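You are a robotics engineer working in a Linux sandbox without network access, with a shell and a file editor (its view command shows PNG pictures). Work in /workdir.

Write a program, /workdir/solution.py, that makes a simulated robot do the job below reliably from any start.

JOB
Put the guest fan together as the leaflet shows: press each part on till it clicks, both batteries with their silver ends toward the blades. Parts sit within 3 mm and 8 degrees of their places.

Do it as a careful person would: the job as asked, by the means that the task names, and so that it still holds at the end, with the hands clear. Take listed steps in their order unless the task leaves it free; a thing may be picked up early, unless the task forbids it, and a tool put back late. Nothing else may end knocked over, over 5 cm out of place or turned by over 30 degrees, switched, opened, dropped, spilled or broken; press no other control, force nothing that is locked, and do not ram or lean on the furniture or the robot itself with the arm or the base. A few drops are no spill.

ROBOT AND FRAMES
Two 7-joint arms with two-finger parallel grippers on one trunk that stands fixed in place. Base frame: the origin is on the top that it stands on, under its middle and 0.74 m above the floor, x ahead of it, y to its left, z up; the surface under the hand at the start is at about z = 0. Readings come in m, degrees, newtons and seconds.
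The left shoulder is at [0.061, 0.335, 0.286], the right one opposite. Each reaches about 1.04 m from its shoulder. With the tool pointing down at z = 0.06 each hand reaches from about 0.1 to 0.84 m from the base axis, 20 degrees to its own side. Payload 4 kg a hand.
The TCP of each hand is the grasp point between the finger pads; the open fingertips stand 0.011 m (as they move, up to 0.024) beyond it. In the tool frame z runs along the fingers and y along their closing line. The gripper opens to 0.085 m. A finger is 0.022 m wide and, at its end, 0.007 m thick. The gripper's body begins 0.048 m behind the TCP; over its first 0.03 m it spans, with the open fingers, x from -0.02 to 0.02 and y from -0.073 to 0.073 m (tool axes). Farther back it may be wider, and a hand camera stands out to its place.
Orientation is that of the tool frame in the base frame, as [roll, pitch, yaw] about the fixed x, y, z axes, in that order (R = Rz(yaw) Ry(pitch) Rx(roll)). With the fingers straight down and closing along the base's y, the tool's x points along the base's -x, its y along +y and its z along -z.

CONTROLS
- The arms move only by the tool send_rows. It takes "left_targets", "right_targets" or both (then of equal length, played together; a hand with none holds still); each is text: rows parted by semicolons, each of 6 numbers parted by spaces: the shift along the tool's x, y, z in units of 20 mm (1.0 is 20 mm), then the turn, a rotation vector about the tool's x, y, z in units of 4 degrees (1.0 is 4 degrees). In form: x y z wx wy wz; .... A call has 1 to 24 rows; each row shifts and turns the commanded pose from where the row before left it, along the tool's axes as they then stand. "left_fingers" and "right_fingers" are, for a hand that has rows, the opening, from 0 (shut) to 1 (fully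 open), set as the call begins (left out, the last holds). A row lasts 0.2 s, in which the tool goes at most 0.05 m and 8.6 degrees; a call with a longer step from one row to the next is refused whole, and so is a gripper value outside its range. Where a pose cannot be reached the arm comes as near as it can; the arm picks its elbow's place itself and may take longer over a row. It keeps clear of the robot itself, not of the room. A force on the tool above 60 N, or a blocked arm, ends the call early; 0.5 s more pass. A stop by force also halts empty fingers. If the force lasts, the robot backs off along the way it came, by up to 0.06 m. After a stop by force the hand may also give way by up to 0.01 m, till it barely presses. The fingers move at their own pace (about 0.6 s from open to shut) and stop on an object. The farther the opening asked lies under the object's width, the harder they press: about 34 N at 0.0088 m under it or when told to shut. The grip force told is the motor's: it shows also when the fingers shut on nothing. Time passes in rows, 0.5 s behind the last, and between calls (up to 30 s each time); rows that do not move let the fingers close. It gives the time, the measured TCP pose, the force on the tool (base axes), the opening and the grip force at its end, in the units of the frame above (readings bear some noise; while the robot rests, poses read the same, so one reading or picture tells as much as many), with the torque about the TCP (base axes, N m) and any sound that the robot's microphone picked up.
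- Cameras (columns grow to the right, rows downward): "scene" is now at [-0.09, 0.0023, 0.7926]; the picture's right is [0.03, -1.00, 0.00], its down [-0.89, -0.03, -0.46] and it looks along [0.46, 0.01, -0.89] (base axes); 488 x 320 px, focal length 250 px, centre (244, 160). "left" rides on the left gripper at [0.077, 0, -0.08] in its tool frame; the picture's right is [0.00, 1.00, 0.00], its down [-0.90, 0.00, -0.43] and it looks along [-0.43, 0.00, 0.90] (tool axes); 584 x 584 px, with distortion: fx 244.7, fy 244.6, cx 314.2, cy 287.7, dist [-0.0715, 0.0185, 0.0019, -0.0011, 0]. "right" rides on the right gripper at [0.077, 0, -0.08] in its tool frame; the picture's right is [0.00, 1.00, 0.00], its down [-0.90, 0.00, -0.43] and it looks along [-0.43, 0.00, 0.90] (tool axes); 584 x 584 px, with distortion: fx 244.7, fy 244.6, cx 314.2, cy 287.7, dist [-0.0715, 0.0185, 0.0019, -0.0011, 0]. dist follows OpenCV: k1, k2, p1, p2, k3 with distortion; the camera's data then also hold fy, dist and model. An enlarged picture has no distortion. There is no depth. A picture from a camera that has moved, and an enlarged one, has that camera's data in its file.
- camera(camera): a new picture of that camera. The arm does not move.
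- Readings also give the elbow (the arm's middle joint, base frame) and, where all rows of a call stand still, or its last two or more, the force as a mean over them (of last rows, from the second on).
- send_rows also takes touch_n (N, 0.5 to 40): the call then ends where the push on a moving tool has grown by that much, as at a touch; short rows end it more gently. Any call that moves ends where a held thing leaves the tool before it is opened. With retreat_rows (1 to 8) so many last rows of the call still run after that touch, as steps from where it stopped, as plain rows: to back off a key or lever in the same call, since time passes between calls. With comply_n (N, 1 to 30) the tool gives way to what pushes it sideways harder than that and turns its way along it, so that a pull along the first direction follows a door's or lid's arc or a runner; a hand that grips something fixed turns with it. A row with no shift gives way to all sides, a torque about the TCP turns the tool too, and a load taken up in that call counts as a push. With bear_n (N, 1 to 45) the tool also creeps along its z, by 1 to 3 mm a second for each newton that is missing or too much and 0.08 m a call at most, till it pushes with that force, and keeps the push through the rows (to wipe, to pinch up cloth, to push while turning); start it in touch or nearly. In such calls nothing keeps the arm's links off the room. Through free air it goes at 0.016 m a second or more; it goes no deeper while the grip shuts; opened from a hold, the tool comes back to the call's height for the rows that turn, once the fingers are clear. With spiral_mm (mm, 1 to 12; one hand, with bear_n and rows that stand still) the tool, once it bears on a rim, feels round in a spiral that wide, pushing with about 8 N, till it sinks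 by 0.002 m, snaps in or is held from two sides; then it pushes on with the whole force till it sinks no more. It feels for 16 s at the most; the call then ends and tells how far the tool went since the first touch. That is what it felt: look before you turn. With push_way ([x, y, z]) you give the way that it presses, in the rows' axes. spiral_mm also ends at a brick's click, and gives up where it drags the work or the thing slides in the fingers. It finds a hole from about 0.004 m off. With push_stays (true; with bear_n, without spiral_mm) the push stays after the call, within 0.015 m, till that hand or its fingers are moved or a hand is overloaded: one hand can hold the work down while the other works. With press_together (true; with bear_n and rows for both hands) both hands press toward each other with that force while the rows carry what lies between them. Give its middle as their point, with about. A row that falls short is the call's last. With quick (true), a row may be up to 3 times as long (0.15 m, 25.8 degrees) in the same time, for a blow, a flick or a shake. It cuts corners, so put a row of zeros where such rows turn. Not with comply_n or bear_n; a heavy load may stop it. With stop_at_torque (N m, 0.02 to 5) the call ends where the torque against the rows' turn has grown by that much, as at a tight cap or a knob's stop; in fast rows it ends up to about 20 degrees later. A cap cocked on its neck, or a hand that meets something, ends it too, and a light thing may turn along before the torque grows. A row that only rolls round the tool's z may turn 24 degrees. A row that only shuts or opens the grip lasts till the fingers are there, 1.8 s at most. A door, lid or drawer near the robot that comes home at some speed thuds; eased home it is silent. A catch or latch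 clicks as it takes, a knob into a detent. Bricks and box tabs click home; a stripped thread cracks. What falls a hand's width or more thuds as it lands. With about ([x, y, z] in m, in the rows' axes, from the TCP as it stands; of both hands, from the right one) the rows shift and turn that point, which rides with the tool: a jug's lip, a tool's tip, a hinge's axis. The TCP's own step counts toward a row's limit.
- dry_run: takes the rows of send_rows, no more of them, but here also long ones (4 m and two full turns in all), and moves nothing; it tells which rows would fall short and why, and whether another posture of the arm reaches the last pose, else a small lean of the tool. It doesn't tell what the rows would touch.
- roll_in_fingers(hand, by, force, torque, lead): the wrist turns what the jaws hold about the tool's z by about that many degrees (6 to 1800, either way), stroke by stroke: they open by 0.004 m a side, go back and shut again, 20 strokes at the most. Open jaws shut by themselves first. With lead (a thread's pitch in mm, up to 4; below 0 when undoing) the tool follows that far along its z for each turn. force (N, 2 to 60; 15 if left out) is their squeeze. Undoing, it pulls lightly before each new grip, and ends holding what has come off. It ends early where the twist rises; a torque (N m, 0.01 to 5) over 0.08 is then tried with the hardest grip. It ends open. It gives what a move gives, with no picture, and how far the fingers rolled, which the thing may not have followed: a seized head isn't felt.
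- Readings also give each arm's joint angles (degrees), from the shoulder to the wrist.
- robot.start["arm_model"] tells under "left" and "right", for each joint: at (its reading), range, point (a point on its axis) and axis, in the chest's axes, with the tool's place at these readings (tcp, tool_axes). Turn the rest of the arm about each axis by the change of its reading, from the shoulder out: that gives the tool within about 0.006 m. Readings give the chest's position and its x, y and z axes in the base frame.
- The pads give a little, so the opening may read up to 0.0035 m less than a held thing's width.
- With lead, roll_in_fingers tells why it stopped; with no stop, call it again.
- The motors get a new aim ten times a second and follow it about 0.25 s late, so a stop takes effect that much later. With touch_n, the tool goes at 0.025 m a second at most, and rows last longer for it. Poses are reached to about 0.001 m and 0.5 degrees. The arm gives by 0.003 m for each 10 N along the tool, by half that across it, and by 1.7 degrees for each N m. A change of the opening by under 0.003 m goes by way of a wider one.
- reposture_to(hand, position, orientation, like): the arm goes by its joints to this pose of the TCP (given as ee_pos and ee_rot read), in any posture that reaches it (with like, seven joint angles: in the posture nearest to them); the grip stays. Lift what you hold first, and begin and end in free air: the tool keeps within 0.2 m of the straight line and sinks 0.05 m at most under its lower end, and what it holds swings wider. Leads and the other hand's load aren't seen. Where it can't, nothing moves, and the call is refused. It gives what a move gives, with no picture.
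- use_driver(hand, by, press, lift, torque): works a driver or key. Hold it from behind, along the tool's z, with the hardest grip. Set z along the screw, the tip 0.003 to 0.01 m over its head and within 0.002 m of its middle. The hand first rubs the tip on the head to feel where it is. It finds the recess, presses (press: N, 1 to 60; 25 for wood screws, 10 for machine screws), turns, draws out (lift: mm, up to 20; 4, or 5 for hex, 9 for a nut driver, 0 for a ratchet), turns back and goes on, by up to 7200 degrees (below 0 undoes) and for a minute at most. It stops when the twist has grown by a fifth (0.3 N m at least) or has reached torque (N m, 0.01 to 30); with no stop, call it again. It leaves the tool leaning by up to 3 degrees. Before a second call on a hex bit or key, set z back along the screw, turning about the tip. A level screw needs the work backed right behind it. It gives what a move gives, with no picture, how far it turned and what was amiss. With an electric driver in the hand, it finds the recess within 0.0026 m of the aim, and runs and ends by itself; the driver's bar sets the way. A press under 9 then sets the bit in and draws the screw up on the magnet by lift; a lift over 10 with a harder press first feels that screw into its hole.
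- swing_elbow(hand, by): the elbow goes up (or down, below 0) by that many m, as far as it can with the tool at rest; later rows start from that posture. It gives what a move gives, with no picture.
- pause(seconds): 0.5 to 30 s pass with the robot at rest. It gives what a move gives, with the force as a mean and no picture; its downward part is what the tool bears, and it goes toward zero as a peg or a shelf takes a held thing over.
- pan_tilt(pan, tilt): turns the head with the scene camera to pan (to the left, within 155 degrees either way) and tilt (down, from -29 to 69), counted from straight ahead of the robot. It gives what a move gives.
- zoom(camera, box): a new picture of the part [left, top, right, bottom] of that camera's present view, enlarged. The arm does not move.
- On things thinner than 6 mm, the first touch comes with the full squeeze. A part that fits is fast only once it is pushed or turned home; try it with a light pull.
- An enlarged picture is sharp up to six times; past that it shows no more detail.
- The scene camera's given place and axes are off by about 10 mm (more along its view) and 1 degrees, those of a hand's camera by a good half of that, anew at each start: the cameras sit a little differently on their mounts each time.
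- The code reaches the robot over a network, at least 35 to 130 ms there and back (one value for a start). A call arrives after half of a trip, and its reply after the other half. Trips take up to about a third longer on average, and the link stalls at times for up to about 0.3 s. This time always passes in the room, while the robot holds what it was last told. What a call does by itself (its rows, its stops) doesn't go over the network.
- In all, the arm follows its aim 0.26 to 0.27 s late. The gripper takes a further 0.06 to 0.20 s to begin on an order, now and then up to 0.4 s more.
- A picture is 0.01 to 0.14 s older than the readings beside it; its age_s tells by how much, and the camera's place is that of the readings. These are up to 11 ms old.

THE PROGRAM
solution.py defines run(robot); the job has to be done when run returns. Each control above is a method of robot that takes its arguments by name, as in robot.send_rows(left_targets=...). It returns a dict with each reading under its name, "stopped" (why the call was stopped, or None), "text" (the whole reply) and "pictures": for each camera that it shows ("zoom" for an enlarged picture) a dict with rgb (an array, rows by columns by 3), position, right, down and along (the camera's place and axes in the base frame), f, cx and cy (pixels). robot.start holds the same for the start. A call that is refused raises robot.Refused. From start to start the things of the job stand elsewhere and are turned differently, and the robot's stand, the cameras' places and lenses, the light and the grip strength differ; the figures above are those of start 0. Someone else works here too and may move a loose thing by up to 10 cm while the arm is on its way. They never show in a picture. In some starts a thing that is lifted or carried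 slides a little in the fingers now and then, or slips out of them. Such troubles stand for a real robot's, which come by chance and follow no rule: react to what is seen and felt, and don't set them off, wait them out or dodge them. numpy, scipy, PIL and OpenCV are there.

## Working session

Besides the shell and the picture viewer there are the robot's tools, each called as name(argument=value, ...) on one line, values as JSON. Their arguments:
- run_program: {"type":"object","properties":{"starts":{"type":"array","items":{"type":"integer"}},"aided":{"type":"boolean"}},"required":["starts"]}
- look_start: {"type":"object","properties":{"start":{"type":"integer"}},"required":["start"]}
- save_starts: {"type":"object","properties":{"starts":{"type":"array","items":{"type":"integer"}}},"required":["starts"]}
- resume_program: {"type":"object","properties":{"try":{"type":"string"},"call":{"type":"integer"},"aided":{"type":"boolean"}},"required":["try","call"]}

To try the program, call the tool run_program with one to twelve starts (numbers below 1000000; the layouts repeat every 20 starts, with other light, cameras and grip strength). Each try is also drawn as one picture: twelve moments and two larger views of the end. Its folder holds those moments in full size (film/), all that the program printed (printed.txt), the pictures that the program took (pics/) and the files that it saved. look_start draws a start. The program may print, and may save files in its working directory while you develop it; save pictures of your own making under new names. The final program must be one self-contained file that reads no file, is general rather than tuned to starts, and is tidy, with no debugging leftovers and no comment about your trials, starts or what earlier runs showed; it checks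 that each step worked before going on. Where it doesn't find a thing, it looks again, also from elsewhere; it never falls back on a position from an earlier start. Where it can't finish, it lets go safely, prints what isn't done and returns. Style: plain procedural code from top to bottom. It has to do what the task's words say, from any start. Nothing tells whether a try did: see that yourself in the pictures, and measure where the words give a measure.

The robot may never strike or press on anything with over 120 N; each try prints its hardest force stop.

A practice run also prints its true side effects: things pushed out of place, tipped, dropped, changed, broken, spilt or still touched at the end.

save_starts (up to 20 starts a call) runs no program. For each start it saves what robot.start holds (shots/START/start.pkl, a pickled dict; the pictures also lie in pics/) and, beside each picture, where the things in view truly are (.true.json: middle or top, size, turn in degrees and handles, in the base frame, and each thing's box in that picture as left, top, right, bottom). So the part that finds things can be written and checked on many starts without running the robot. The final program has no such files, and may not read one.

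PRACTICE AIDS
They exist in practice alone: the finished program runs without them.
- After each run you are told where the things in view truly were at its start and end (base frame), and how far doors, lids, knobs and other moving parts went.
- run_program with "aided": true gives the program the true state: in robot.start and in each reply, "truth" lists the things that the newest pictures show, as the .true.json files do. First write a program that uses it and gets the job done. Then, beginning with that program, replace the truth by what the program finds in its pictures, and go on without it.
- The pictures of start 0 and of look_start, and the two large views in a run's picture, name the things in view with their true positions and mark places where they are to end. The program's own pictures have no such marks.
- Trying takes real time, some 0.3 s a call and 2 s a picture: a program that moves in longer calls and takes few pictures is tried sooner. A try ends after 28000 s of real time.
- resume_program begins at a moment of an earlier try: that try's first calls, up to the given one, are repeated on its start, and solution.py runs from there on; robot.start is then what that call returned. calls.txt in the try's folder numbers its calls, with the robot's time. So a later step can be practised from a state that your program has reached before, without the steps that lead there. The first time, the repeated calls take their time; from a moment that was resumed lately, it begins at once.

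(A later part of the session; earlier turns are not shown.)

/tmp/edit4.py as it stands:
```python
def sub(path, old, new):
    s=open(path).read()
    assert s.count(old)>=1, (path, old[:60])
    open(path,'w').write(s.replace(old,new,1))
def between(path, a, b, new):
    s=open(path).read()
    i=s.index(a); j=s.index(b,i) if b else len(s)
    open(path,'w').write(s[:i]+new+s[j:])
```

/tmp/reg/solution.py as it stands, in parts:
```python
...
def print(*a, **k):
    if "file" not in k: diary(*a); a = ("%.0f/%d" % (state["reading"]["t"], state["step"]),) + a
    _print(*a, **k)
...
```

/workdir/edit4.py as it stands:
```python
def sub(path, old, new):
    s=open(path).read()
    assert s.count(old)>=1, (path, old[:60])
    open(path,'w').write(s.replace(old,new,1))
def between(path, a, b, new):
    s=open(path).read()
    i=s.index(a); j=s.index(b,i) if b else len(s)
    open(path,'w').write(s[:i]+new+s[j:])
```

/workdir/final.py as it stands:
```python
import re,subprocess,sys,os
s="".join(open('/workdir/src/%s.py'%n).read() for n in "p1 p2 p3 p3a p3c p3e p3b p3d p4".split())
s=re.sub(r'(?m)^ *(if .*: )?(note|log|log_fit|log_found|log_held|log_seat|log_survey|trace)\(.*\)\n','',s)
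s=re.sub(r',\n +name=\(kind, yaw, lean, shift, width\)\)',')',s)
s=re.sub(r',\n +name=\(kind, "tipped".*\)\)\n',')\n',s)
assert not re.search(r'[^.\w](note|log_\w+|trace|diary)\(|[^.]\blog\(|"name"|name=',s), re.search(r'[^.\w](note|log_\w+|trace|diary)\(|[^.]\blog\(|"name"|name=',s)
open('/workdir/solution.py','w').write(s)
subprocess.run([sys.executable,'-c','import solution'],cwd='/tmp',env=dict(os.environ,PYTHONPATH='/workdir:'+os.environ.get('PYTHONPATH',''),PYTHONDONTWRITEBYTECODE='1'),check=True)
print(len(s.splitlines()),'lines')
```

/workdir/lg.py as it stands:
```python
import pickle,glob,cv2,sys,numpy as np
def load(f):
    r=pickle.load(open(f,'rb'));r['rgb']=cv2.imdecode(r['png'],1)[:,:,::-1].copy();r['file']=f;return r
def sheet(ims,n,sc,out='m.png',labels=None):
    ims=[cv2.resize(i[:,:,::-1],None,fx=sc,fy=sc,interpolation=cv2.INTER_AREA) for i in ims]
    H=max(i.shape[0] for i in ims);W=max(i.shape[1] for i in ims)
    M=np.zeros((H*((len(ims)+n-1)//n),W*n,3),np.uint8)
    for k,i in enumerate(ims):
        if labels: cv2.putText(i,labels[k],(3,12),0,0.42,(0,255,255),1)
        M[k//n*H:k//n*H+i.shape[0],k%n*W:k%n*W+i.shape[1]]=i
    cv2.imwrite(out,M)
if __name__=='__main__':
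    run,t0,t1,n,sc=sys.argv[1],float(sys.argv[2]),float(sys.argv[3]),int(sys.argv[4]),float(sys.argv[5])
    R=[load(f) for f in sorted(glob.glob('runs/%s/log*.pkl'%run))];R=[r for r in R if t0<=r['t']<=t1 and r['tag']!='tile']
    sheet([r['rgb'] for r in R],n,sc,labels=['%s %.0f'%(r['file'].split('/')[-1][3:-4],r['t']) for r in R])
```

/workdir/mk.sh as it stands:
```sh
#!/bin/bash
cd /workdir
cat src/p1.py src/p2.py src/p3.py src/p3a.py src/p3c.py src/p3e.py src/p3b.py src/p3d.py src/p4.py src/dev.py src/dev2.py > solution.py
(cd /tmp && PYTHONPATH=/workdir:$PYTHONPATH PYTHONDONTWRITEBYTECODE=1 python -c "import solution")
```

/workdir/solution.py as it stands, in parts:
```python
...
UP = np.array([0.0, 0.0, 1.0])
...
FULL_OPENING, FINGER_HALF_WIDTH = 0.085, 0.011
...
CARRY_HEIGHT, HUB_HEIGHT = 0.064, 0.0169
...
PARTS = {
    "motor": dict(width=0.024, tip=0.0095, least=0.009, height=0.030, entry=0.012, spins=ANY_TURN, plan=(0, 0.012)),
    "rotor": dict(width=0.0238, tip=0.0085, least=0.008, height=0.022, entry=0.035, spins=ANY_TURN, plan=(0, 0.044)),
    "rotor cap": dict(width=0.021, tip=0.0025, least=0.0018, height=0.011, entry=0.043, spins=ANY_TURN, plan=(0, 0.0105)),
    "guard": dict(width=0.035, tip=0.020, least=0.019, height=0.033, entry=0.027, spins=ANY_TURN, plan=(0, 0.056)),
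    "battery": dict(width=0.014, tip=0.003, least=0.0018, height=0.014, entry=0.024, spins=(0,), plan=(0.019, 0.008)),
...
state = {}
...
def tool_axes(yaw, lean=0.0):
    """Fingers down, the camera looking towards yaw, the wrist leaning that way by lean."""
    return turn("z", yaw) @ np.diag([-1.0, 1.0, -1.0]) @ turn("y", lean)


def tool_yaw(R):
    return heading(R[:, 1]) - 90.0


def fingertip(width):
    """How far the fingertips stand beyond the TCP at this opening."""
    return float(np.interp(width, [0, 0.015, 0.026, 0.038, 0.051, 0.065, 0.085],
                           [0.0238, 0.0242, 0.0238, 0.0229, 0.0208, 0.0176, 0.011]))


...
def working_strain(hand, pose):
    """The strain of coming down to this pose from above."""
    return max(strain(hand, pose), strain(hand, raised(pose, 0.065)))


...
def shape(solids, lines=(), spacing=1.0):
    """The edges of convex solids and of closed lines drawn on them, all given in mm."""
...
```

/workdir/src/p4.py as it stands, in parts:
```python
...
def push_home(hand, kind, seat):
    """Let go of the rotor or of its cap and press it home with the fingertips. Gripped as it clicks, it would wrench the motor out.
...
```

run_program(starts=[249,252,254,260,262,265], aided=true)

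```text
start 249: the program ran to its end; ended at 300 s after 209 calls; force stops 0; side effects: none; picture: runs/068_start249/film.png
truly, at the start (base frame, m): fan body middle [0.388, 0.141, 0.013], turned -87.0 degrees; fan motor middle [0.246, 0.193, 0.015], turned 83.0 degrees; five-blade rotor middle [0.28, 0.432, 0.016], turned -25.0 degrees; rotor cap middle [0.298, 0.259, 0.006], turned 172.0 degrees; fan guard middle [0.413, 0.417, 0.021], turned -92.0 degrees; blue battery middle [0.253, 0.077, 0.007], turned 144.0 degrees; blue battery middle [0.28, -0.301, 0.012], turned 161.0 degrees; battery cover middle [0.232, -0.17, 0.014], turned -91.0 degrees; switch cap middle [0.362, -0.146, 0.011], turned 111.0 degrees; fan head tray middle [0.348, 0.409, 0.006], turned -92.0 degrees; fan handle tray middle [0.34, -0.186, 0.006], turned -75.0 degrees; guest fan leaflet middle [0.634, 0.129, 0.133], turned -88.0 degrees
truly, at the end (base frame, m): fan body middle [0.389, 0.14, 0.013], turned -87.0 degrees; fan motor middle [0.385, 0.212, 0.019], turned 162.0 degrees; five-blade rotor middle [0.385, 0.209, 0.032], turned -97.0 degrees; rotor cap middle [0.385, 0.212, 0.044], turned -97.0 degrees; fan guard middle [0.413, 0.417, 0.021], turned -92.0 degrees; blue battery middle [0.253, 0.077, 0.007], turned 144.0 degrees; blue battery middle [0.28, -0.301, 0.012], turned 161.0 degrees; battery cover middle [0.232, -0.17, 0.014], turned -91.0 degrees
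hand tilt 0.1 1.3:5/1.3/M7t0 1.2:6/0.4/M5t0 1.4:6/0.3/M2t0 1.3:8/0.8/M2t0 1.2:10/0.7/M6t0 0.1:9/1.0/M5t0* 0.2:4/0.2/M2*
again 0.1:9/0.5/M6 0.1:11/0.4/M3 0.1:11/0.2/M3 0.1:14/1.0/M6 0.2:7/0.7/M6
300/10 The fan is put together.

start 252: the program ran to its end; ended at 347 s after 224 calls; force stops 0; side effects: none; picture: runs/068_start252/film.png
truly, at the start (base frame, m): fan body middle [0.196, 0.035, 0.013], turned 5.0 degrees; fan motor middle [0.197, 0.21, 0.02], turned 64.0 degrees; five-blade rotor middle [0.252, 0.293, 0.016], turned -91.0 degrees; rotor cap middle [0.285, 0.122, 0.006], turned -71.0 degrees; fan guard middle [0.38, 0.273, 0.021], turned -16.0 degrees; blue battery middle [0.343, -0.325, 0.012], turned -159.0 degrees; blue battery middle [0.333, -0.235, 0.012], turned 7.0 degrees; battery cover middle [0.186, -0.328, 0.012], turned 89.0 degrees; switch cap middle [0.275, -0.261, 0.011], turned -170.0 degrees; guest fan leaflet middle [0.581, -0.087, 0.133], turned -89.0 degrees; fan head tray middle [0.319, 0.254, 0.006], turned -91.0 degrees; fan handle tray middle [0.32, -0.318, 0.006], turned -88.0 degrees
truly, at the end (base frame, m): fan body middle [0.191, 0.033, 0.013], turned 5.0 degrees; fan motor middle [0.119, 0.026, 0.019], turned 69.0 degrees; five-blade rotor middle [0.12, 0.023, 0.032], turned -75.0 degrees; rotor cap middle [0.119, 0.026, 0.044], turned 40.0 degrees; fan guard middle [0.38, 0.273, 0.021], turned -16.0 degrees; blue battery middle [0.343, -0.325, 0.012], turned -159.0 degrees; blue battery middle [0.333, -0.235, 0.012], turned 7.0 degrees; battery cover middle [0.186, -0.328, 0.012], turned 89.0 degrees
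146/1 Trying again: the rotor is no longer where it was
hand tilt 0.3 1.4:6/0.1/M2t0 1.3:8/0.4/M3t0 0.2:8/1.4/M10t0* 0.2:5/1.7/M13t0*
again 0.2:5/0.6/M5 0.1:10/0.7/M6 0.1:10/2.0/M17 0.1:14/0.6/M3 0.1:8/0.8/M6
347/10 The fan is put together.

start 254: the program ran to its end; ended at 348 s after 235 calls; force stops 0; side effects: none; picture: runs/068_start254/film.png
truly, at the start (base frame, m): fan body middle [0.385, -0.004, 0.013], turned -52.0 degrees; fan motor middle [0.365, 0.355, 0.02], turned -70.0 degrees; five-blade rotor middle [0.278, 0.309, 0.016], turned -83.0 degrees; rotor cap middle [0.221, 0.012, 0.006], turned 65.0 degrees; fan guard middle [0.401, 0.245, 0.021], turned 95.0 degrees; blue battery middle [0.228, -0.299, 0.012], turned 17.0 degrees; blue battery middle [0.201, -0.049, 0.007], turned -136.0 degrees; battery cover middle [0.369, -0.414, 0.014], turned 124.0 degrees; switch cap middle [0.393, -0.301, 0.011], turned -35.0 degrees; fan head tray middle [0.35, 0.28, 0.006], turned -83.0 degrees; guest fan leaflet middle [0.652, -0.02, 0.133], turned -94.0 degrees; fan handle tray middle [0.331, -0.342, 0.006], turned -111.0 degrees
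truly, at the end (base frame, m): fan body middle [0.386, -0.007, 0.013], turned -51.0 degrees; fan motor middle [0.34, 0.05, 0.019], turned -140.0 degrees; five-blade rotor middle [0.34, 0.047, 0.032], turned -105.0 degrees; rotor cap middle [0.34, 0.05, 0.044], turned 59.0 degrees; fan guard middle [0.401, 0.245, 0.021], turned 95.0 degrees; blue battery middle [0.228, -0.299, 0.012], turned 17.0 degrees; blue battery middle [0.201, -0.049, 0.007], turned -136.0 degrees; battery cover middle [0.369, -0.414, 0.014], turned 124.0 degrees; switch cap middle [0.393, -0.301, 0.011], turned -35.0 degrees
112/0 Trying again: the motor is no longer where it was
hand tilt 0.3 1.2:6/1.2/M7t0 1.2:6/0.3/M1t0 1.1:7/0.5/M3t0 1.0:10/0.6/M2t1 0.3:10/1.0/M3t0* 0.4:3/0.8/M6*
again 0.3:12/0.6/M6 0.0:12/0.8/M5P 0.0:13/0.7/M2P -0.1:15/0.8/M7P 0.1:8/1.2/M7P
348/10 Not done: a part was heard to pop out of its clips after it had clicked in.

start 260: the program ran to its end; ended at 265 s after 199 calls; force stops 0; side effects: none; picture: runs/068_start260/film.png
truly, at the start (base frame, m): fan body middle [0.274, 0.043, 0.013], turned -12.0 degrees; fan motor middle [0.2, 0.162, 0.015], turned -36.0 degrees; five-blade rotor middle [0.301, 0.343, 0.016], turned -105.0 degrees; rotor cap middle [0.451, 0.095, 0.006], turned 92.0 degrees; fan guard middle [0.436, 0.305, 0.021], turned -90.0 degrees; blue battery middle [0.361, -0.285, 0.012], turned -111.0 degrees; blue battery middle [0.466, -0.041, 0.007], turned -99.0 degrees; battery cover middle [0.31, -0.097, 0.009], turned -30.0 degrees; switch cap middle [0.46, -0.112, 0.006], turned 24.0 degrees; guest fan leaflet middle [0.626, -0.011, 0.133], turned -91.0 degrees; fan head tray middle [0.371, 0.295, 0.006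], turned -90.0 degrees; fan handle tray middle [0.335, -0.306, 0.006], turned -92.0 degrees
truly, at the end (base frame, m): fan body middle [0.274, 0.04, 0.013], turned -10.0 degrees; fan motor middle [0.203, 0.052, 0.019], turned -47.0 degrees; five-blade rotor middle [0.204, 0.049, 0.032], turned -79.0 degrees; rotor cap middle [0.203, 0.052, 0.044], turned 66.0 degrees; fan guard middle [0.436, 0.305, 0.021], turned -90.0 degrees; blue battery middle [0.361, -0.285, 0.012], turned -111.0 degrees; blue battery middle [0.466, -0.041, 0.007], turned -99.0 degrees; battery cover middle [0.31, -0.097, 0.009], turned -30.0 degrees; switch cap middle [0.46, -0.112, 0.006], turned 24.0 degrees
hand tilt 0.2 1.4:7/1.6/M12t1 1.4:7/1.6/M10t0 1.3:8/0.6/M2t0 1.3:9/0.9/M9t0 0.2:9/0.4/M2t0* 0.3:3/0.8/M3*
again 0.2:10/1.8/M11 0.2:11/1.4/M11 0.2:11/1.2/M6 0.1:13/0.6/M7 0.3:8/1.3/M9
265/10 The fan is put together.

start 262: the program ran to its end; ended at 281 s after 199 calls; force stops 0; side effects: none; picture: runs/068_start262/film.png
truly, at the start (base frame, m): fan body middle [0.246, -0.062, 0.013], turned -18.0 degrees; fan motor middle [0.196, 0.06, 0.015], turned 146.0 degrees; five-blade rotor middle [0.218, 0.323, 0.016], turned -105.0 degrees; rotor cap middle [0.455, 0.269, 0.006], turned 112.0 degrees; fan guard middle [0.342, 0.296, 0.021], turned -90.0 degrees; blue battery middle [0.217, -0.292, 0.012], turned -152.0 degrees; blue battery middle [0.213, -0.336, 0.012], turned 7.0 degrees; battery cover middle [0.368, -0.227, 0.014], turned 39.0 degrees; switch cap middle [0.307, -0.301, 0.011], turned 65.0 degrees; guest fan leaflet middle [0.602, -0.03, 0.133], turned -93.0 degrees; fan handle tray middle [0.312, -0.286, 0.006], turned -89.0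 degrees; fan head tray middle [0.277, 0.286, 0.006], turned -90.0 degrees
truly, at the end (base frame, m): fan body middle [0.246, -0.061, 0.013], turned -18.0 degrees; fan motor middle [0.177, -0.038, 0.019], turned 144.0 degrees; five-blade rotor middle [0.178, -0.041, 0.032], turned -77.0 degrees; rotor cap middle [0.177, -0.038, 0.044], turned 50.0 degrees; fan guard middle [0.342, 0.296, 0.021], turned -90.0 degrees; blue battery middle [0.217, -0.292, 0.012], turned -152.0 degrees; blue battery middle [0.213, -0.336, 0.012], turned 7.0 degrees; battery cover middle [0.368, -0.227, 0.014], turned 39.0 degrees
hand tilt 0.1 1.3:8/0.4/M5t0 1.2:7/1.2/M5t0 1.2:10/1.3/M5t0 1.2:10/1.0/M5t0 0.0:10/1.6/M11t0* 0.1:3/1.1/M7*
again 0.1:8/0.6/M6 0.0:10/0.9/M8 0.0:12/0.8/M5 -0.1:14/0.8/M7 0.0:10/0.6/M1
281/10 The fan is put together.

start 265: the program ran to its end; ended at 272 s after 191 calls; force stops 0; side effects: none; picture: runs/068_start265/film.png
truly, at the start (base frame, m): fan body middle [0.196, 0.05, 0.013], turned -90.0 degrees; fan motor middle [0.2, 0.393, 0.02], turned 119.0 degrees; five-blade rotor middle [0.38, 0.182, 0.011], turned -151.0 degrees; rotor cap middle [0.147, 0.352, 0.006], turned -138.0 degrees; fan guard middle [0.303, 0.395, 0.021], turned -163.0 degrees; blue battery middle [0.416, 0.018, 0.007], turned 47.0 degrees; blue battery middle [0.348, -0.138, 0.012], turned 50.0 degrees; battery cover middle [0.419, -0.215, 0.014], turned 76.0 degrees; switch cap middle [0.294, -0.3, 0.011], turned -71.0 degrees; guest fan leaflet middle [0.597, 0.06, 0.133], turned -93.0 degrees; fan handle tray middle [0.312, -0.226, 0.006], turned -91.0 degrees; fan head tray middle [0.321, 0.345, 0.006], turned -90.0 degrees
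truly, at the end (base frame, m): fan body middle [0.196, 0.051, 0.013], turned -90.0 degrees; fan motor middle [0.195, 0.124, 0.019], turned 135.0 degrees; five-blade rotor middle [0.197, 0.122, 0.032], turned -50.0 degrees; rotor cap middle [0.195, 0.124, 0.045], turned -28.0 degrees; fan guard middle [0.303, 0.395, 0.021], turned -163.0 degrees; blue battery middle [0.416, 0.018, 0.007], turned 47.0 degrees; blue battery middle [0.348, -0.138, 0.012], turned 50.0 degrees; battery cover middle [0.419, -0.215, 0.014], turned 76.0 degrees
hand tilt 0.0 1.6:0/0.3/M1* 1.6:0/0.3/M1*
again 1.4:8/2.1/M11 1.4:8/0.8/M3 1.4:12/2.7/M9 1.4:12/2.5/M13 1.4:13/2.4/M10
272/10 The fan is put together.
```

```bash
cd /workdir && cp final_v2.py solution.py
```

```text
(no output)
```

```bash
cd /workdir && python - <<'EOF'
exec(open('edit4.py').read())
between('src/p4.py','def push_home(','    slope = np.sign','''def push_home(hand, kind, seat):
    """Let go of the rotor or of its cap and press it home with the fingertips. Gripped as it clicks, it would wrench the motor out.

    The fingers straddle the rotor's peg. Where the arm allows it they stand upright, so that their flat ends keep the part level.
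    """
    opening, top = (0.01, HUB_HEIGHT) if kind == "rotor" else (0.0, PARTS[kind]["height"])
    position, R = state["aim"][hand]
    if working_strain(hand, (position, tool_axes(tool_yaw(R)))) < 7:
        R = tool_axes(tool_yaw(R))
''')
EOF
sed -n '/^def push_home/,/^def press_on/p' src/p4.py; ./mk.sh; cp solution.py /tmp/devsol.py; cp final_v2.py solution.py; cd /tmp && python - <<'EOF'
import glob,pickle,numpy as np
import devsol as S
S.state.update(leaflet=None,table_middle=0.0)
seen={}
for d in sorted(glob.glob('/workdir/runs/0[56]*')):
    for f in sorted(glob.glob(d+'/log*_seat.pkl')):
        r=pickle.load(open(f,'rb'))
        if r['step'] in(1,2) and 'held' in r:
            p,R=r['tool']; p=p-0.008*S.UP
            seen.setdefault(int(d.split('start')[1])%20,[]).append('%d:%d/%.0f>%.0f'%(r['step'],r['held']['grip']['name'][2],S.working_strain(r['hand'],(p,R)),S.working_strain(r['hand'],(p,S.tool_axes(S.tool_yaw(R))))))
for k in sorted(seen): print(k,' '.join(seen[k][:8]))
EOF
```

```text
def push_home(hand, kind, seat):
    """Let go of the rotor or of its cap and press it home with the fingertips. Gripped as it clicks, it would wrench the motor out.

    The fingers straddle the rotor's peg. Where the arm allows it they stand upright, so that their flat ends keep the part level.
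    """
    opening, top = (0.01, HUB_HEIGHT) if kind == "rotor" else (0.0, PARTS[kind]["height"])
    position, R = state["aim"][hand]
    if working_strain(hand, (position, tool_axes(tool_yaw(R)))) < 7:
        R = tool_axes(tool_yaw(R))
    slope = np.sign(R[2, :2]) * (abs(R[2, :2]) > 0.05)
    tool = (seat[0] + top * UP - R @ [-FINGER_HALF_WIDTH * slope[0], -0.006 * slope[1], fingertip(opening)], R)
    let_go(hand)
    move(hand, [raised(tool, 0.03)], step=0.01, opening=opening, rest=2)
    move(hand, [raised(tool, 0.014)], step=0.005, rest=2)
    settle(hand, raised(tool, 0.014))
    home = press(hand, FORCES[kind], lambda: measured(hand)[0][2] - tool[0][2])
    move(hand, [raised(tool, 0.02)], step=0.005)
    if not home:
        raise Trouble("the %s does not click" % kind)


def press_on(hand, step):
0 1:15/0>0 2:0/0>0 1:15/0>0 2:0/0>0 1:15/0>0 2:0/0>0 1:15/0>0 2:0/0>0
2 1:8/0>0 2:8/0>0 1:8/0>0 2:0/0>0
4 1:8/0>0 2:0/0>0
5 1:-8/0>11 2:-15/0>0 1:0/0>0 2:-15/0>0 1:0/0>0 2:-15/0>0
6 1:-8/0>0 2:15/0>0 1:0/0>0 2:15/0>0
7 1:-8/0>0 2:0/0>0 1:0/0>0 2:0/0>0
8 1:8/0>0 2:0/0>0 1:0/0>0 2:0/0>0
9 1:-15/0>0 2:0/0>0 1:-15/0>0 2:0/0>0 1:-15/0>0 2:0/0>0
10 1:-15/0>0 1:0/0>0 2:0/0>0 1:-15/0>0 2:-8/0>0
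11 1:0/0>0 2:-15/0>0 1:-8/0>0 2:-15/0>0 1:-8/0>0 2:-15/0>0 1:-8/0>0 2:-15/0>0
12 1:-8/1>0 2:-8/1>1 1:-8/2>1 2:-8/3>2 1:-8/2>1 2:-8/2>2
13 1:15/0>0 2:0/0>0 1:15/0>0 2:0/0>0
14 1:8/0>0 2:0/0>0 1:8/0>0 2:0/0>0 1:8/0>0 2:0/0>0
15 1:15/0>0 2:8/0>0 1:15/0>0 2:8/0>0
16 1:0/0>0 2:0/0>0 1:0/0>0 2:0/0>0 1:0/0>0 2:0/0>0
17 1:8/0>0 2:0/0>0 1:8/0>0 2:0/0>0
18 1:0/0>0 2:15/0>0 1:0/0>0 2:0/0>0
19 1:0/0>0 2:0/0>0 1:0/0>0 2:0/0>0 1:0/0>0 2:0/0>0
```

```bash
cd /workdir && python - <<'EOF'
exec(open('edit4.py').read())
sub('src/p4.py','''    slope = np.sign(R[2, :2]) * (abs(R[2, :2]) > 0.05)
    tool = (seat[0] + top * UP - R @ [-FINGER_HALF_WIDTH * slope[0], -0.006 * slope[1], fingertip(opening)], R)
''','''    lowest_edge = -FINGER_HALF_WIDTH * np.sign(R[2, 0]) * (abs(R[2, 0]) > 0.05)
    tool = (seat[0] + top * UP - R @ [lowest_edge, 0, fingertip(opening)], R)
''')
EOF
python final.py && cp solution.py final_v3.py && rm -rf src_v8 && cp -r src src_v8 && python - <<'EOF'
import ast,re
s=open('/workdir/solution.py').read(); t=ast.parse(s)
names=[n.name for n in t.body if isinstance(n,(ast.FunctionDef,ast.ClassDef))]+[x.id for n in t.body if isinstance(n,ast.Assign) for tt in n.targets for x in ast.walk(tt) if isinstance(x,ast.Name)]
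print('unused:',[n for n in names if len(re.findall(r'\b%s\b'%n,s))<2])
for f in [n for n in t.body if isinstance(n,ast.FunctionDef)]:
    st={x.id for x in ast.walk(f) if isinstance(x,ast.Name) and isinstance(x.ctx,ast.Store)}|{a.arg for a in f.args.args}
    ld={x.id for x in ast.walk(f) if isinstance(x,ast.Name) and isinstance(x.ctx,ast.Load)}
    if st-ld-{'_'}: print(f.name,st-ld-{'_'})
print('long',sum(len(l)>150 for l in s.splitlines()), 'open/truth', re.findall(r'\bopen\(|truth|pickle|imwrite',s))
EOF
grep -nE "^\s*#" solution.py | cut -c1-160; grep -n "print(" solution.py
```

```text
2054 lines
unused: ['run']
red_crosses {'red'}
poke_home {'cost'}
long 0 open/truth []
19:# Balls (x, y, z, radius) in the tool frame that hold the gripper, its cameras and the wrist.
23:# The robot's own upright posts (x, y, radius, top): the arms' feet and the head's pole.
29:# width: across the grip; tip: height of the fingertips above the foot; least: the lowest that a corner of a
30:# leaning finger may come; entry: height of the foot when it first meets the fan; spins: turns that leave it alike;
31:# plan: seen from above, it lies within the second figure of a line that reaches the first figure along x.
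42:# The hardest that a part is pressed, in N. The cover clicks easily and would twist in the fingers under more.
44:# The parts that are let go of before they are pressed, and how far above their seats.
46:# Where a part catches on an edge, it is tried again this far along and across the handle, and turned by this much.
49:# How well a part must agree with a picture from afar to count as found. The large parts are looked for first.
51:# The leaflet's steps: the part, and where its foot belongs along the handle and in height.
63:# ---------------------------------------------------------------- geometry
210:# ---------------------------------------------------------------- moving
378:# ---------------------------------------------------------------- pictures
448:# ---------------------------------------------------------------- shapes
569:# Points along the upper edges of each thing, for keeping the fingers and what they hold off it.
628:# ---------------------------------------------------------------- fitting shapes to pictures
759:# ---------------------------------------------------------------- finding things on the table
999:# ---------------------------------------------------------------- measuring from close by
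1133:# ---------------------------------------------------------------- finding a part that has fallen
1298:# ---------------------------------------------------------------- calibrating the hands' cameras
1362:# ---------------------------------------------------------------- surveying the table
1471:# ---------------------------------------------------------------- keeping clear of things
1536:# ---------------------------------------------------------------- choosing grips
1721:# ---------------------------------------------------------------- handling parts
2037:            print("Trying again:", trouble)
2047:            print("While taking the hands away:", trouble)
2050:        print("Not fitted:", ", ".join(left_over))
2052:        print("Not done: a part was heard to pop out of its clips after it had clicked in.")
2054:        print("The fan is put together.")
```

run_program(starts=[271,272,273,274,275,276,277,278,279,280])

```text
start 271: the program ran to its end; ended at 626 s after 423 calls; force stops 0; side effects: none; picture: runs/069_start271/film.png
truly, at the start (base frame, m): fan body middle [0.329, 0.083, 0.013], turned 179.0 degrees; fan motor middle [0.526, 0.184, 0.015], turned -133.0 degrees; five-blade rotor middle [0.303, 0.432, 0.016], turned -90.0 degrees; rotor cap middle [0.197, 0.353, 0.006], turned 26.0 degrees; fan guard middle [0.449, 0.439, 0.021], turned 56.0 degrees; blue battery middle [0.502, -0.031, 0.007], turned 11.0 degrees; blue battery middle [0.285, -0.264, 0.012], turned -58.0 degrees; battery cover middle [0.283, -0.144, 0.014], turned 115.0 degrees; switch cap middle [0.19, -0.081, 0.006], turned -43.0 degrees; fan head tray middle [0.371, 0.395, 0.006], turned -90.0 degrees; fan handle tray middle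 [0.347, -0.188, 0.006], turned -87.0 degrees; guest fan leaflet middle [0.663, 0.171, 0.133], turned -91.0 degrees
truly, at the end (base frame, m): fan body middle [0.322, 0.086, 0.013], turned 180.0 degrees; fan motor middle [0.395, 0.086, 0.019], turned -164.0 degrees; five-blade rotor middle [0.394, 0.083, 0.032], turned -100.0 degrees; fan guard middle [0.395, 0.086, 0.037], turned 100.0 degrees; blue battery middle [0.289, 0.086, 0.02], turned -180.0 degrees; battery cover middle [0.26, 0.087, 0.021], turned -180.0 degrees; switch cap middle [0.331, 0.086, 0.018], turned 130.0 degrees
The fan is put together.

start 272: the program ran to its end; ended at 719 s after 452 calls; force stops 0; side effects: none; picture: runs/069_start272/film.png
truly, at the start (base frame, m): fan body middle [0.196, 0.035, 0.013], turned 5.0 degrees; fan motor middle [0.197, 0.21, 0.02], turned 64.0 degrees; five-blade rotor middle [0.252, 0.293, 0.016], turned -91.0 degrees; rotor cap middle [0.285, 0.122, 0.006], turned -71.0 degrees; fan guard middle [0.38, 0.273, 0.021], turned -16.0 degrees; blue battery middle [0.343, -0.325, 0.012], turned -159.0 degrees; blue battery middle [0.333, -0.235, 0.012], turned 7.0 degrees; battery cover middle [0.186, -0.328, 0.012], turned 89.0 degrees; switch cap middle [0.275, -0.261, 0.011], turned -170.0 degrees; guest fan leaflet middle [0.581, -0.087, 0.133], turned -89.0 degrees; fan head tray middle [0.319, 0.254, 0.006], turned -91.0 degrees; fan handle tray middle [0.32, -0.318, 0.006], turned -88.0 degrees
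truly, at the end (base frame, m): fan body middle [0.193, 0.03, 0.013], turned 5.0 degrees; fan motor middle [0.121, 0.024, 0.019], turned 68.0 degrees; five-blade rotor middle [0.123, 0.022, 0.032], turned -48.0 degrees; rotor cap middle [0.121, 0.024, 0.044], turned -141.0 degrees; fan guard middle [0.121, 0.024, 0.037], turned 79.0 degrees; battery cover middle [0.255, 0.036, 0.021], turned -175.0 degrees
The fan is put together.

start 273: the program ran to its end; ended at 650 s after 439 calls; force stops 0; side effects: none; picture: runs/069_start273/film.png
truly, at the start (base frame, m): fan body middle [0.29, -0.011, 0.013], turned -82.0 degrees; fan motor middle [0.186, 0.108, 0.015], turned 176.0 degrees; five-blade rotor middle [0.216, 0.373, 0.016], turned 42.0 degrees; fan guard middle [0.356, 0.343, 0.021], turned 12.0 degrees; blue battery middle [0.413, -0.091, 0.007], turned -24.0 degrees; blue battery middle [0.194, -0.291, 0.012], turned 100.0 degrees; battery cover middle [0.34, -0.338, 0.014], turned 88.0 degrees; switch cap middle [0.192, -0.057, 0.006], turned 179.0 degrees; guest fan leaflet middle [0.606, 0.077, 0.133], turned -94.0 degrees; fan head tray middle [0.302, 0.314, 0.006], turned -90.0 degrees; fan handle tray middle [0.31, -0.31, 0.006], turned -84.0 degrees
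truly, at the end (base frame, m): fan body middle [0.286, -0.008, 0.013], turned -82.0 degrees; fan motor middle [0.276, 0.064, 0.019], turned -102.0 degrees; five-blade rotor middle [0.279, 0.063, 0.032], turned -22.0 degrees; fan guard middle [0.276, 0.064, 0.037], turned -40.0 degrees; blue battery middle [0.291, -0.041, 0.02], turned -82.0 degrees; battery cover middle [0.295, -0.069, 0.021], turned 98.0 degrees; switch cap middle [0.285, 0.001, 0.018], turned -126.0 degrees
The fan is put together.

start 274: the program ran to its end; ended at 614 s after 413 calls; force stops 0; side effects: none; picture: runs/069_start274/film.png
truly, at the start (base frame, m): fan body middle [0.385, -0.004, 0.013], turned -52.0 degrees; fan motor middle [0.365, 0.355, 0.02], turned -70.0 degrees; five-blade rotor middle [0.278, 0.309, 0.016], turned -83.0 degrees; rotor cap middle [0.221, 0.012, 0.006], turned 65.0 degrees; fan guard middle [0.401, 0.245, 0.021], turned 95.0 degrees; blue battery middle [0.228, -0.299, 0.012], turned 17.0 degrees; blue battery middle [0.201, -0.049, 0.007], turned -136.0 degrees; battery cover middle [0.369, -0.414, 0.014], turned 124.0 degrees; switch cap middle [0.393, -0.301, 0.011], turned -35.0 degrees; guest fan leaflet middle [0.652, -0.02, 0.133], turned -94.0 degrees; fan head tray middle [0.35, 0.28, 0.006], turned -83.0 degrees; fan handle tray middle [0.331, -0.342, 0.006], turned -111.0 degrees
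truly, at the end (base frame, m): fan body middle [0.386, -0.001, 0.013], turned -53.0 degrees; fan motor middle [0.342, 0.057, 0.019], turned -122.0 degrees; five-blade rotor middle [0.341, 0.054, 0.032], turned -122.0 degrees; rotor cap middle [0.342, 0.057, 0.044], turned 58.0 degrees; fan guard middle [0.342, 0.057, 0.037], turned 88.0 degrees; blue battery middle [0.406, -0.028, 0.02], turned -53.0 degrees; battery cover middle [0.424, -0.05, 0.021], turned -52.0 degrees
The fan is put together.

start 275: the program ran to its end; ended at 768 s after 502 calls; force stops 0; side effects: none; picture: runs/069_start275/film.png
truly, at the start (base frame, m): fan body middle [0.251, 0.058, 0.013], turned -80.0 degrees; fan motor middle [0.282, 0.266, 0.02], turned 172.0 degrees; five-blade rotor middle [0.249, 0.373, 0.016], turned -89.0 degrees; rotor cap middle [0.276, 0.309, 0.011], turned 86.0 degrees; fan guard middle [0.392, 0.293, 0.021], turned 26.0 degrees; blue battery middle [0.25, -0.238, 0.012], turned -8.0 degrees; blue battery middle [0.137, -0.191, 0.007], turned 77.0 degrees; battery cover middle [0.395, -0.237, 0.014], turned 136.0 degrees; switch cap middle [0.167, -0.32, 0.006], turned -83.0 degrees; fan head tray middle [0.318, 0.337, 0.006], turned -89.0 degrees; guest fan leaflet middle [0.615, 0.046, 0.133], turned -91.0 degrees; fan handle tray middle [0.321, -0.225, 0.006], turned -90.0 degrees
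truly, at the end (base frame, m): fan body middle [0.249, 0.062, 0.013], turned -81.0 degrees; fan motor middle [0.237, 0.133, 0.019], turned -175.0 degrees; five-blade rotor middle [0.239, 0.131, 0.032], turned -59.0 degrees; rotor cap middle [0.237, 0.133, 0.045], turned 169.0 degrees; fan guard middle [0.237, 0.133, 0.037], turned 65.0 degrees; battery cover middle [0.259, 0.001, 0.021], turned 99.0 degrees
Trying again: the motor has slid in the fingers
The fan is put together.

start 276: the program ran to its end; ended at 573 s after 416 calls; force stops 0; side effects: none; picture: runs/069_start276/film.png
truly, at the start (base frame, m): fan body middle [0.334, 0.065, 0.013], turned -95.0 degrees; fan motor middle [0.214, 0.171, 0.015], turned -100.0 degrees; five-blade rotor middle [0.274, 0.295, 0.016], turned 96.0 degrees; rotor cap middle [0.435, 0.109, 0.006], turned 178.0 degrees; fan guard middle [0.415, 0.322, 0.021], turned 11.0 degrees; blue battery middle [0.504, -0.006, 0.007], turned -47.0 degrees; blue battery middle [0.229, -0.087, 0.007], turned 9.0 degrees; battery cover middle [0.403, -0.214, 0.014], turned -87.0 degrees; switch cap middle [0.26, -0.311, 0.011], turned -164.0 degrees; fan head tray middle [0.338, 0.342, 0.006], turned -87.0 degrees; fan handle tray middle [0.334, -0.237, 0.006], turned -87.0 degrees; guest fan leaflet middle [0.655, 0.07, 0.133], turned -85.0 degrees
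truly, at the end (base frame, m): fan body middle [0.331, 0.06, 0.013], turned -96.0 degrees; fan motor middle [0.339, 0.132, 0.019], turned -32.0 degrees; five-blade rotor middle [0.336, 0.133, 0.032], turned 172.0 degrees; rotor cap middle [0.339, 0.132, 0.044], turned -84.0 degrees; fan guard middle [0.339, 0.132, 0.037], turned -26.0 degrees; blue battery middle [0.328, 0.027, 0.02], turned -96.0 degrees; blue battery middle [0.322, -0.03, 0.019], turned -96.0 degrees; battery cover middle [0.325, -0.001, 0.021], turned -96.0 degrees; switch cap middle [0.332, 0.069, 0.018], turned -141.0 degrees
The fan is put together.

start 277: the program ran to its end; ended at 751 s after 518 calls; force stops 0; side effects: none; picture: runs/069_start277/film.png
truly, at the start (base frame, m): fan body middle [0.324, 0.049, 0.013], turned -88.0 degrees; fan motor middle [0.121, 0.099, 0.015], turned 146.0 degrees; five-blade rotor middle [0.252, 0.334, 0.016], turned -44.0 degrees; rotor cap middle [0.178, 0.181, 0.006], turned -60.0 degrees; fan guard middle [0.39, 0.356, 0.021], turned -94.0 degrees; blue battery middle [0.421, -0.235, 0.012], turned 54.0 degrees; blue battery middle [0.146, -0.195, 0.007], turned -9.0 degrees; battery cover middle [0.126, -0.057, 0.009], turned -145.0 degrees; switch cap middle [0.385, -0.347, 0.011], turned -138.0 degrees; guest fan leaflet middle [0.59, -0.005, 0.133], turned -91.0 degrees; fan head tray middle [0.325, 0.35, 0.006], turned -94.0 degrees; fan handle tray middle [0.329, -0.242, 0.006], turned -90.0 degrees
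truly, at the end (base frame, m): fan body middle [0.322, 0.053, 0.013], turned -88.0 degrees; fan motor middle [0.32, 0.126, 0.019], turned -137.0 degrees; five-blade rotor middle [0.323, 0.126, 0.032], turned 6.0 degrees; rotor cap middle [0.32, 0.126, 0.044], turned 33.0 degrees; fan guard middle [0.32, 0.126, 0.037], turned -140.0 degrees; blue battery middle [0.326, -0.037, 0.02], turned -88.0 degrees; battery cover middle [0.325, -0.009, 0.021], turned -88.0 degrees
Trying again: the rotor cap has slid in the fingers
Trying again: the battery has slid in the fingers
The fan is put together.

start 278: the program ran to its end; ended at 646 s after 436 calls; force stops 0; side effects: none; picture: runs/069_start278/film.png
truly, at the start (base frame, m): fan body middle [0.356, 0.031, 0.013], turned -89.0 degrees; fan motor middle [0.459, 0.227, 0.02], turned 80.0 degrees; five-blade rotor middle [0.217, 0.09, 0.011], turned 82.0 degrees; rotor cap middle [0.22, 0.178, 0.006], turned 20.0 degrees; fan guard middle [0.439, 0.347, 0.021], turned 9.0 degrees; blue battery middle [0.252, -0.036, 0.007], turned -30.0 degrees; blue battery middle [0.433, -0.208, 0.012], turned -99.0 degrees; battery cover middle [0.394, -0.335, 0.014], turned -58.0 degrees; switch cap middle [0.275, -0.396, 0.011], turned 91.0 degrees; guest fan leaflet middle [0.659, 0.016, 0.133], turned -91.0 degrees; fan head tray middle [0.376, 0.298, 0.006], turned -91.0 degrees; fan handle tray middle [0.332, -0.288, 0.006], turned -84.0 degrees
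truly, at the end (base frame, m): fan body middle [0.355, 0.035, 0.013], turned -89.0 degrees; fan motor middle [0.354, 0.108, 0.019], turned 156.0 degrees; five-blade rotor middle [0.351, 0.108, 0.032], turned 164.0 degrees; rotor cap middle [0.354, 0.108, 0.044], turned 113.0 degrees; fan guard middle [0.354, 0.108, 0.037], turned -34.0 degrees; blue battery middle [0.356, 0.002, 0.019], turned -89.0 degrees; blue battery middle [0.357, -0.055, 0.019], turned -89.0 degrees; battery cover middle [0.357, -0.027, 0.021], turned 91.0 degrees
The fan is put together.

start 279: the program ran to its end; ended at 688 s after 471 calls; force stops 0; side effects: none; picture: runs/069_start279/film.png
truly, at the start (base frame, m): fan body middle [0.358, -0.04, 0.013], turned -90.0 degrees; fan motor middle [0.355, 0.147, 0.02], turned -14.0 degrees; five-blade rotor middle [0.263, 0.276, 0.016], turned 162.0 degrees; rotor cap middle [0.231, -0.043, 0.006], turned 11.0 degrees; fan guard middle [0.412, 0.251, 0.021], turned -91.0 degrees; blue battery middle [0.456, -0.017, 0.007], turned 177.0 degrees; blue battery middle [0.255, -0.117, 0.007], turned -138.0 degrees; battery cover middle [0.464, -0.36, 0.014], turned 64.0 degrees; switch cap middle [0.39, -0.317, 0.011], turned 88.0 degrees; guest fan leaflet middle [0.637, 0.092, 0.133], turned -90.0 degrees; fan head tray middle [0.347, 0.242, 0.006], turned -91.0 degrees; fan handle tray middle [0.377, -0.322, 0.006], turned -93.0 degrees
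truly, at the end (base frame, m): fan body middle [0.358, -0.041, 0.013], turned -90.0 degrees; fan motor middle [0.358, 0.031, 0.019], turned -14.0 degrees; five-blade rotor middle [0.357, 0.028, 0.032], turned -110.0 degrees; fan guard middle [0.358, 0.031, 0.037], turned -119.0 degrees; blue battery middle [0.359, -0.132, 0.02], turned -90.0 degrees; battery cover middle [0.359, -0.103, 0.021], turned 90.0 degrees; switch cap middle [0.358, -0.033, 0.018], turned -119.0 degrees
Trying again: the guard is no longer where it was
Trying again: the switch cap has not stayed on its stem
The fan is put together.

start 280: the program ran to its end; ended at 629 s after 432 calls; force stops 0; side effects: none; picture: runs/069_start280/film.png
truly, at the start (base frame, m): fan body middle [0.274, 0.043, 0.013], turned -12.0 degrees; fan motor middle [0.2, 0.162, 0.015], turned -36.0 degrees; five-blade rotor middle [0.301, 0.343, 0.016], turned -105.0 degrees; rotor cap middle [0.451, 0.095, 0.006], turned 92.0 degrees; fan guard middle [0.436, 0.305, 0.021], turned -90.0 degrees; blue battery middle [0.361, -0.285, 0.012], turned -111.0 degrees; blue battery middle [0.466, -0.041, 0.007], turned -99.0 degrees; battery cover middle [0.31, -0.097, 0.009], turned -30.0 degrees; switch cap middle [0.46, -0.112, 0.006], turned 24.0 degrees; guest fan leaflet middle [0.626, -0.011, 0.133], turned -91.0 degrees; fan head tray middle [0.371, 0.295, 0.006], turned -90.0 degrees; fan handle tray middle [0.335, -0.306, 0.006], turned -92.0 degrees
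truly, at the end (base frame, m): fan body middle [0.275, 0.04, 0.013], turned -12.0 degrees; fan motor middle [0.204, 0.055, 0.019], turned -49.0 degrees; five-blade rotor middle [0.204, 0.052, 0.032], turned -81.0 degrees; rotor cap middle [0.204, 0.055, 0.044], turned 65.0 degrees; fan guard middle [0.204, 0.055, 0.037], turned -162.0 degrees; blue battery middle [0.307, 0.033, 0.019], turned -12.0 degrees; battery cover middle [0.335, 0.028, 0.021], turned -11.0 degrees; switch cap middle [0.266, 0.042, 0.018], turned 123.0 degrees
The fan is put together.
```

```bash
cd /workdir && cat > chk.py <<'EOF'
import sys,glob,cv2,numpy as np
from lg import sheet
ims=[];lab=[]
def fit(im,s=250): 
    k=s/max(im.shape[:2]); return np.clip(cv2.resize(im,None,fx=k,fy=k,interpolation=cv2.INTER_AREA if k<1 else cv2.INTER_CUBIC)*1.3,0,255).astype(np.uint8)
for d in sorted(glob.glob('runs/%s_*'%sys.argv[1])):
    im=cv2.imread(sorted(glob.glob(d+'/film/*.png'))[-1])[:,:,::-1];h,w=im.shape[:2]
    ims.append(fit(im[int(h*.3):int(h*.72),int(w*.37):int(w*.63)]));lab.append(d[14:]+' end')
    got=0
    for f in sorted(glob.glob(d+'/pics/*_zoom.png'),key=lambda f:-int(f.split('/')[-1].split('_')[0])):
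        im=cv2.imread(f)[:,:,::-1];h=cv2.cvtColor(np.ascontiguousarray(im),cv2.COLOR_RGB2HSV)
        if ((h[...,0]>100)&(h[...,0]<125)&(h[...,1]>120)&(h[...,2]>35)).sum()>500:
            ims.append(fit(im));lab.append(d[14:]+' '+f.split('/')[-1][:3]);got+=1
            if got==2:break
sheet(ims,6,1,labels=lab)
EOF
python chk.py 069 && cp m.png m2.png && python - <<'EOF'
import cv2,numpy as np,glob,json
from lg import sheet
ims=[];lab=[]
fs=[f for f in sorted(glob.glob('runs/069_start279/pics/*_zoom.png')) if json.load(open(f[:-3]+'json'))['position'][2]<0.45][-16:]
for f in fs:
    im=cv2.imread(f)[:,:,::-1]
    s=200/max(im.shape[:2]);ims.append(np.clip(cv2.resize(im,None,fx=s,fy=s,interpolation=cv2.INTER_AREA)*1.3,0,255).astype(np.uint8));lab.append(f.split('/')[-1][:3])
sheet(ims,8,1,labels=lab)
EOF
grep -n "red" solution.py | grep -n "def red_crosses" ; sed -n '/^def red_crosses/,/^$/p' src/p3b.py
```

```text
19:1300:def red_crosses(picture, expected):
def red_crosses(picture, expected):
    """The pixels of the two red crosses in the battery bay, or None."""
    rgb = cv2.GaussianBlur(picture["rgb"].astype(np.float32), (0, 0), 0.8) + 2
    redness = np.log(rgb[..., 0] / rgb[..., 1])
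    count, labels, stats, middles = cv2.connectedComponentsWithStats((redness - np.median(redness) > 0.5).astype(np.uint8))
    scale = picture["f"] / ((expected.mean(0) - picture["position"]) @ picture["along"])
    spots = []
    for i in range(1, count):
        red, green, blue = np.median(rgb[labels == i], axis=0)
        if 0.5 < stats[i, cv2.CC_STAT_AREA] / scale ** 2 / 28e-6 < 1.7 and blue > 0.6 * green:
            spots.append(middles[i])
    span = np.diff(project(picture, expected), axis=0)[0]
    pairs = [(np.linalg.norm(b - a - span), np.array([a, b])) for a in spots for b in spots]
    miss, pair = min(pairs, key=lambda pair: pair[0], default=(np.inf, None))
    return pair if miss < 0.25 * np.linalg.norm(span) else None
```

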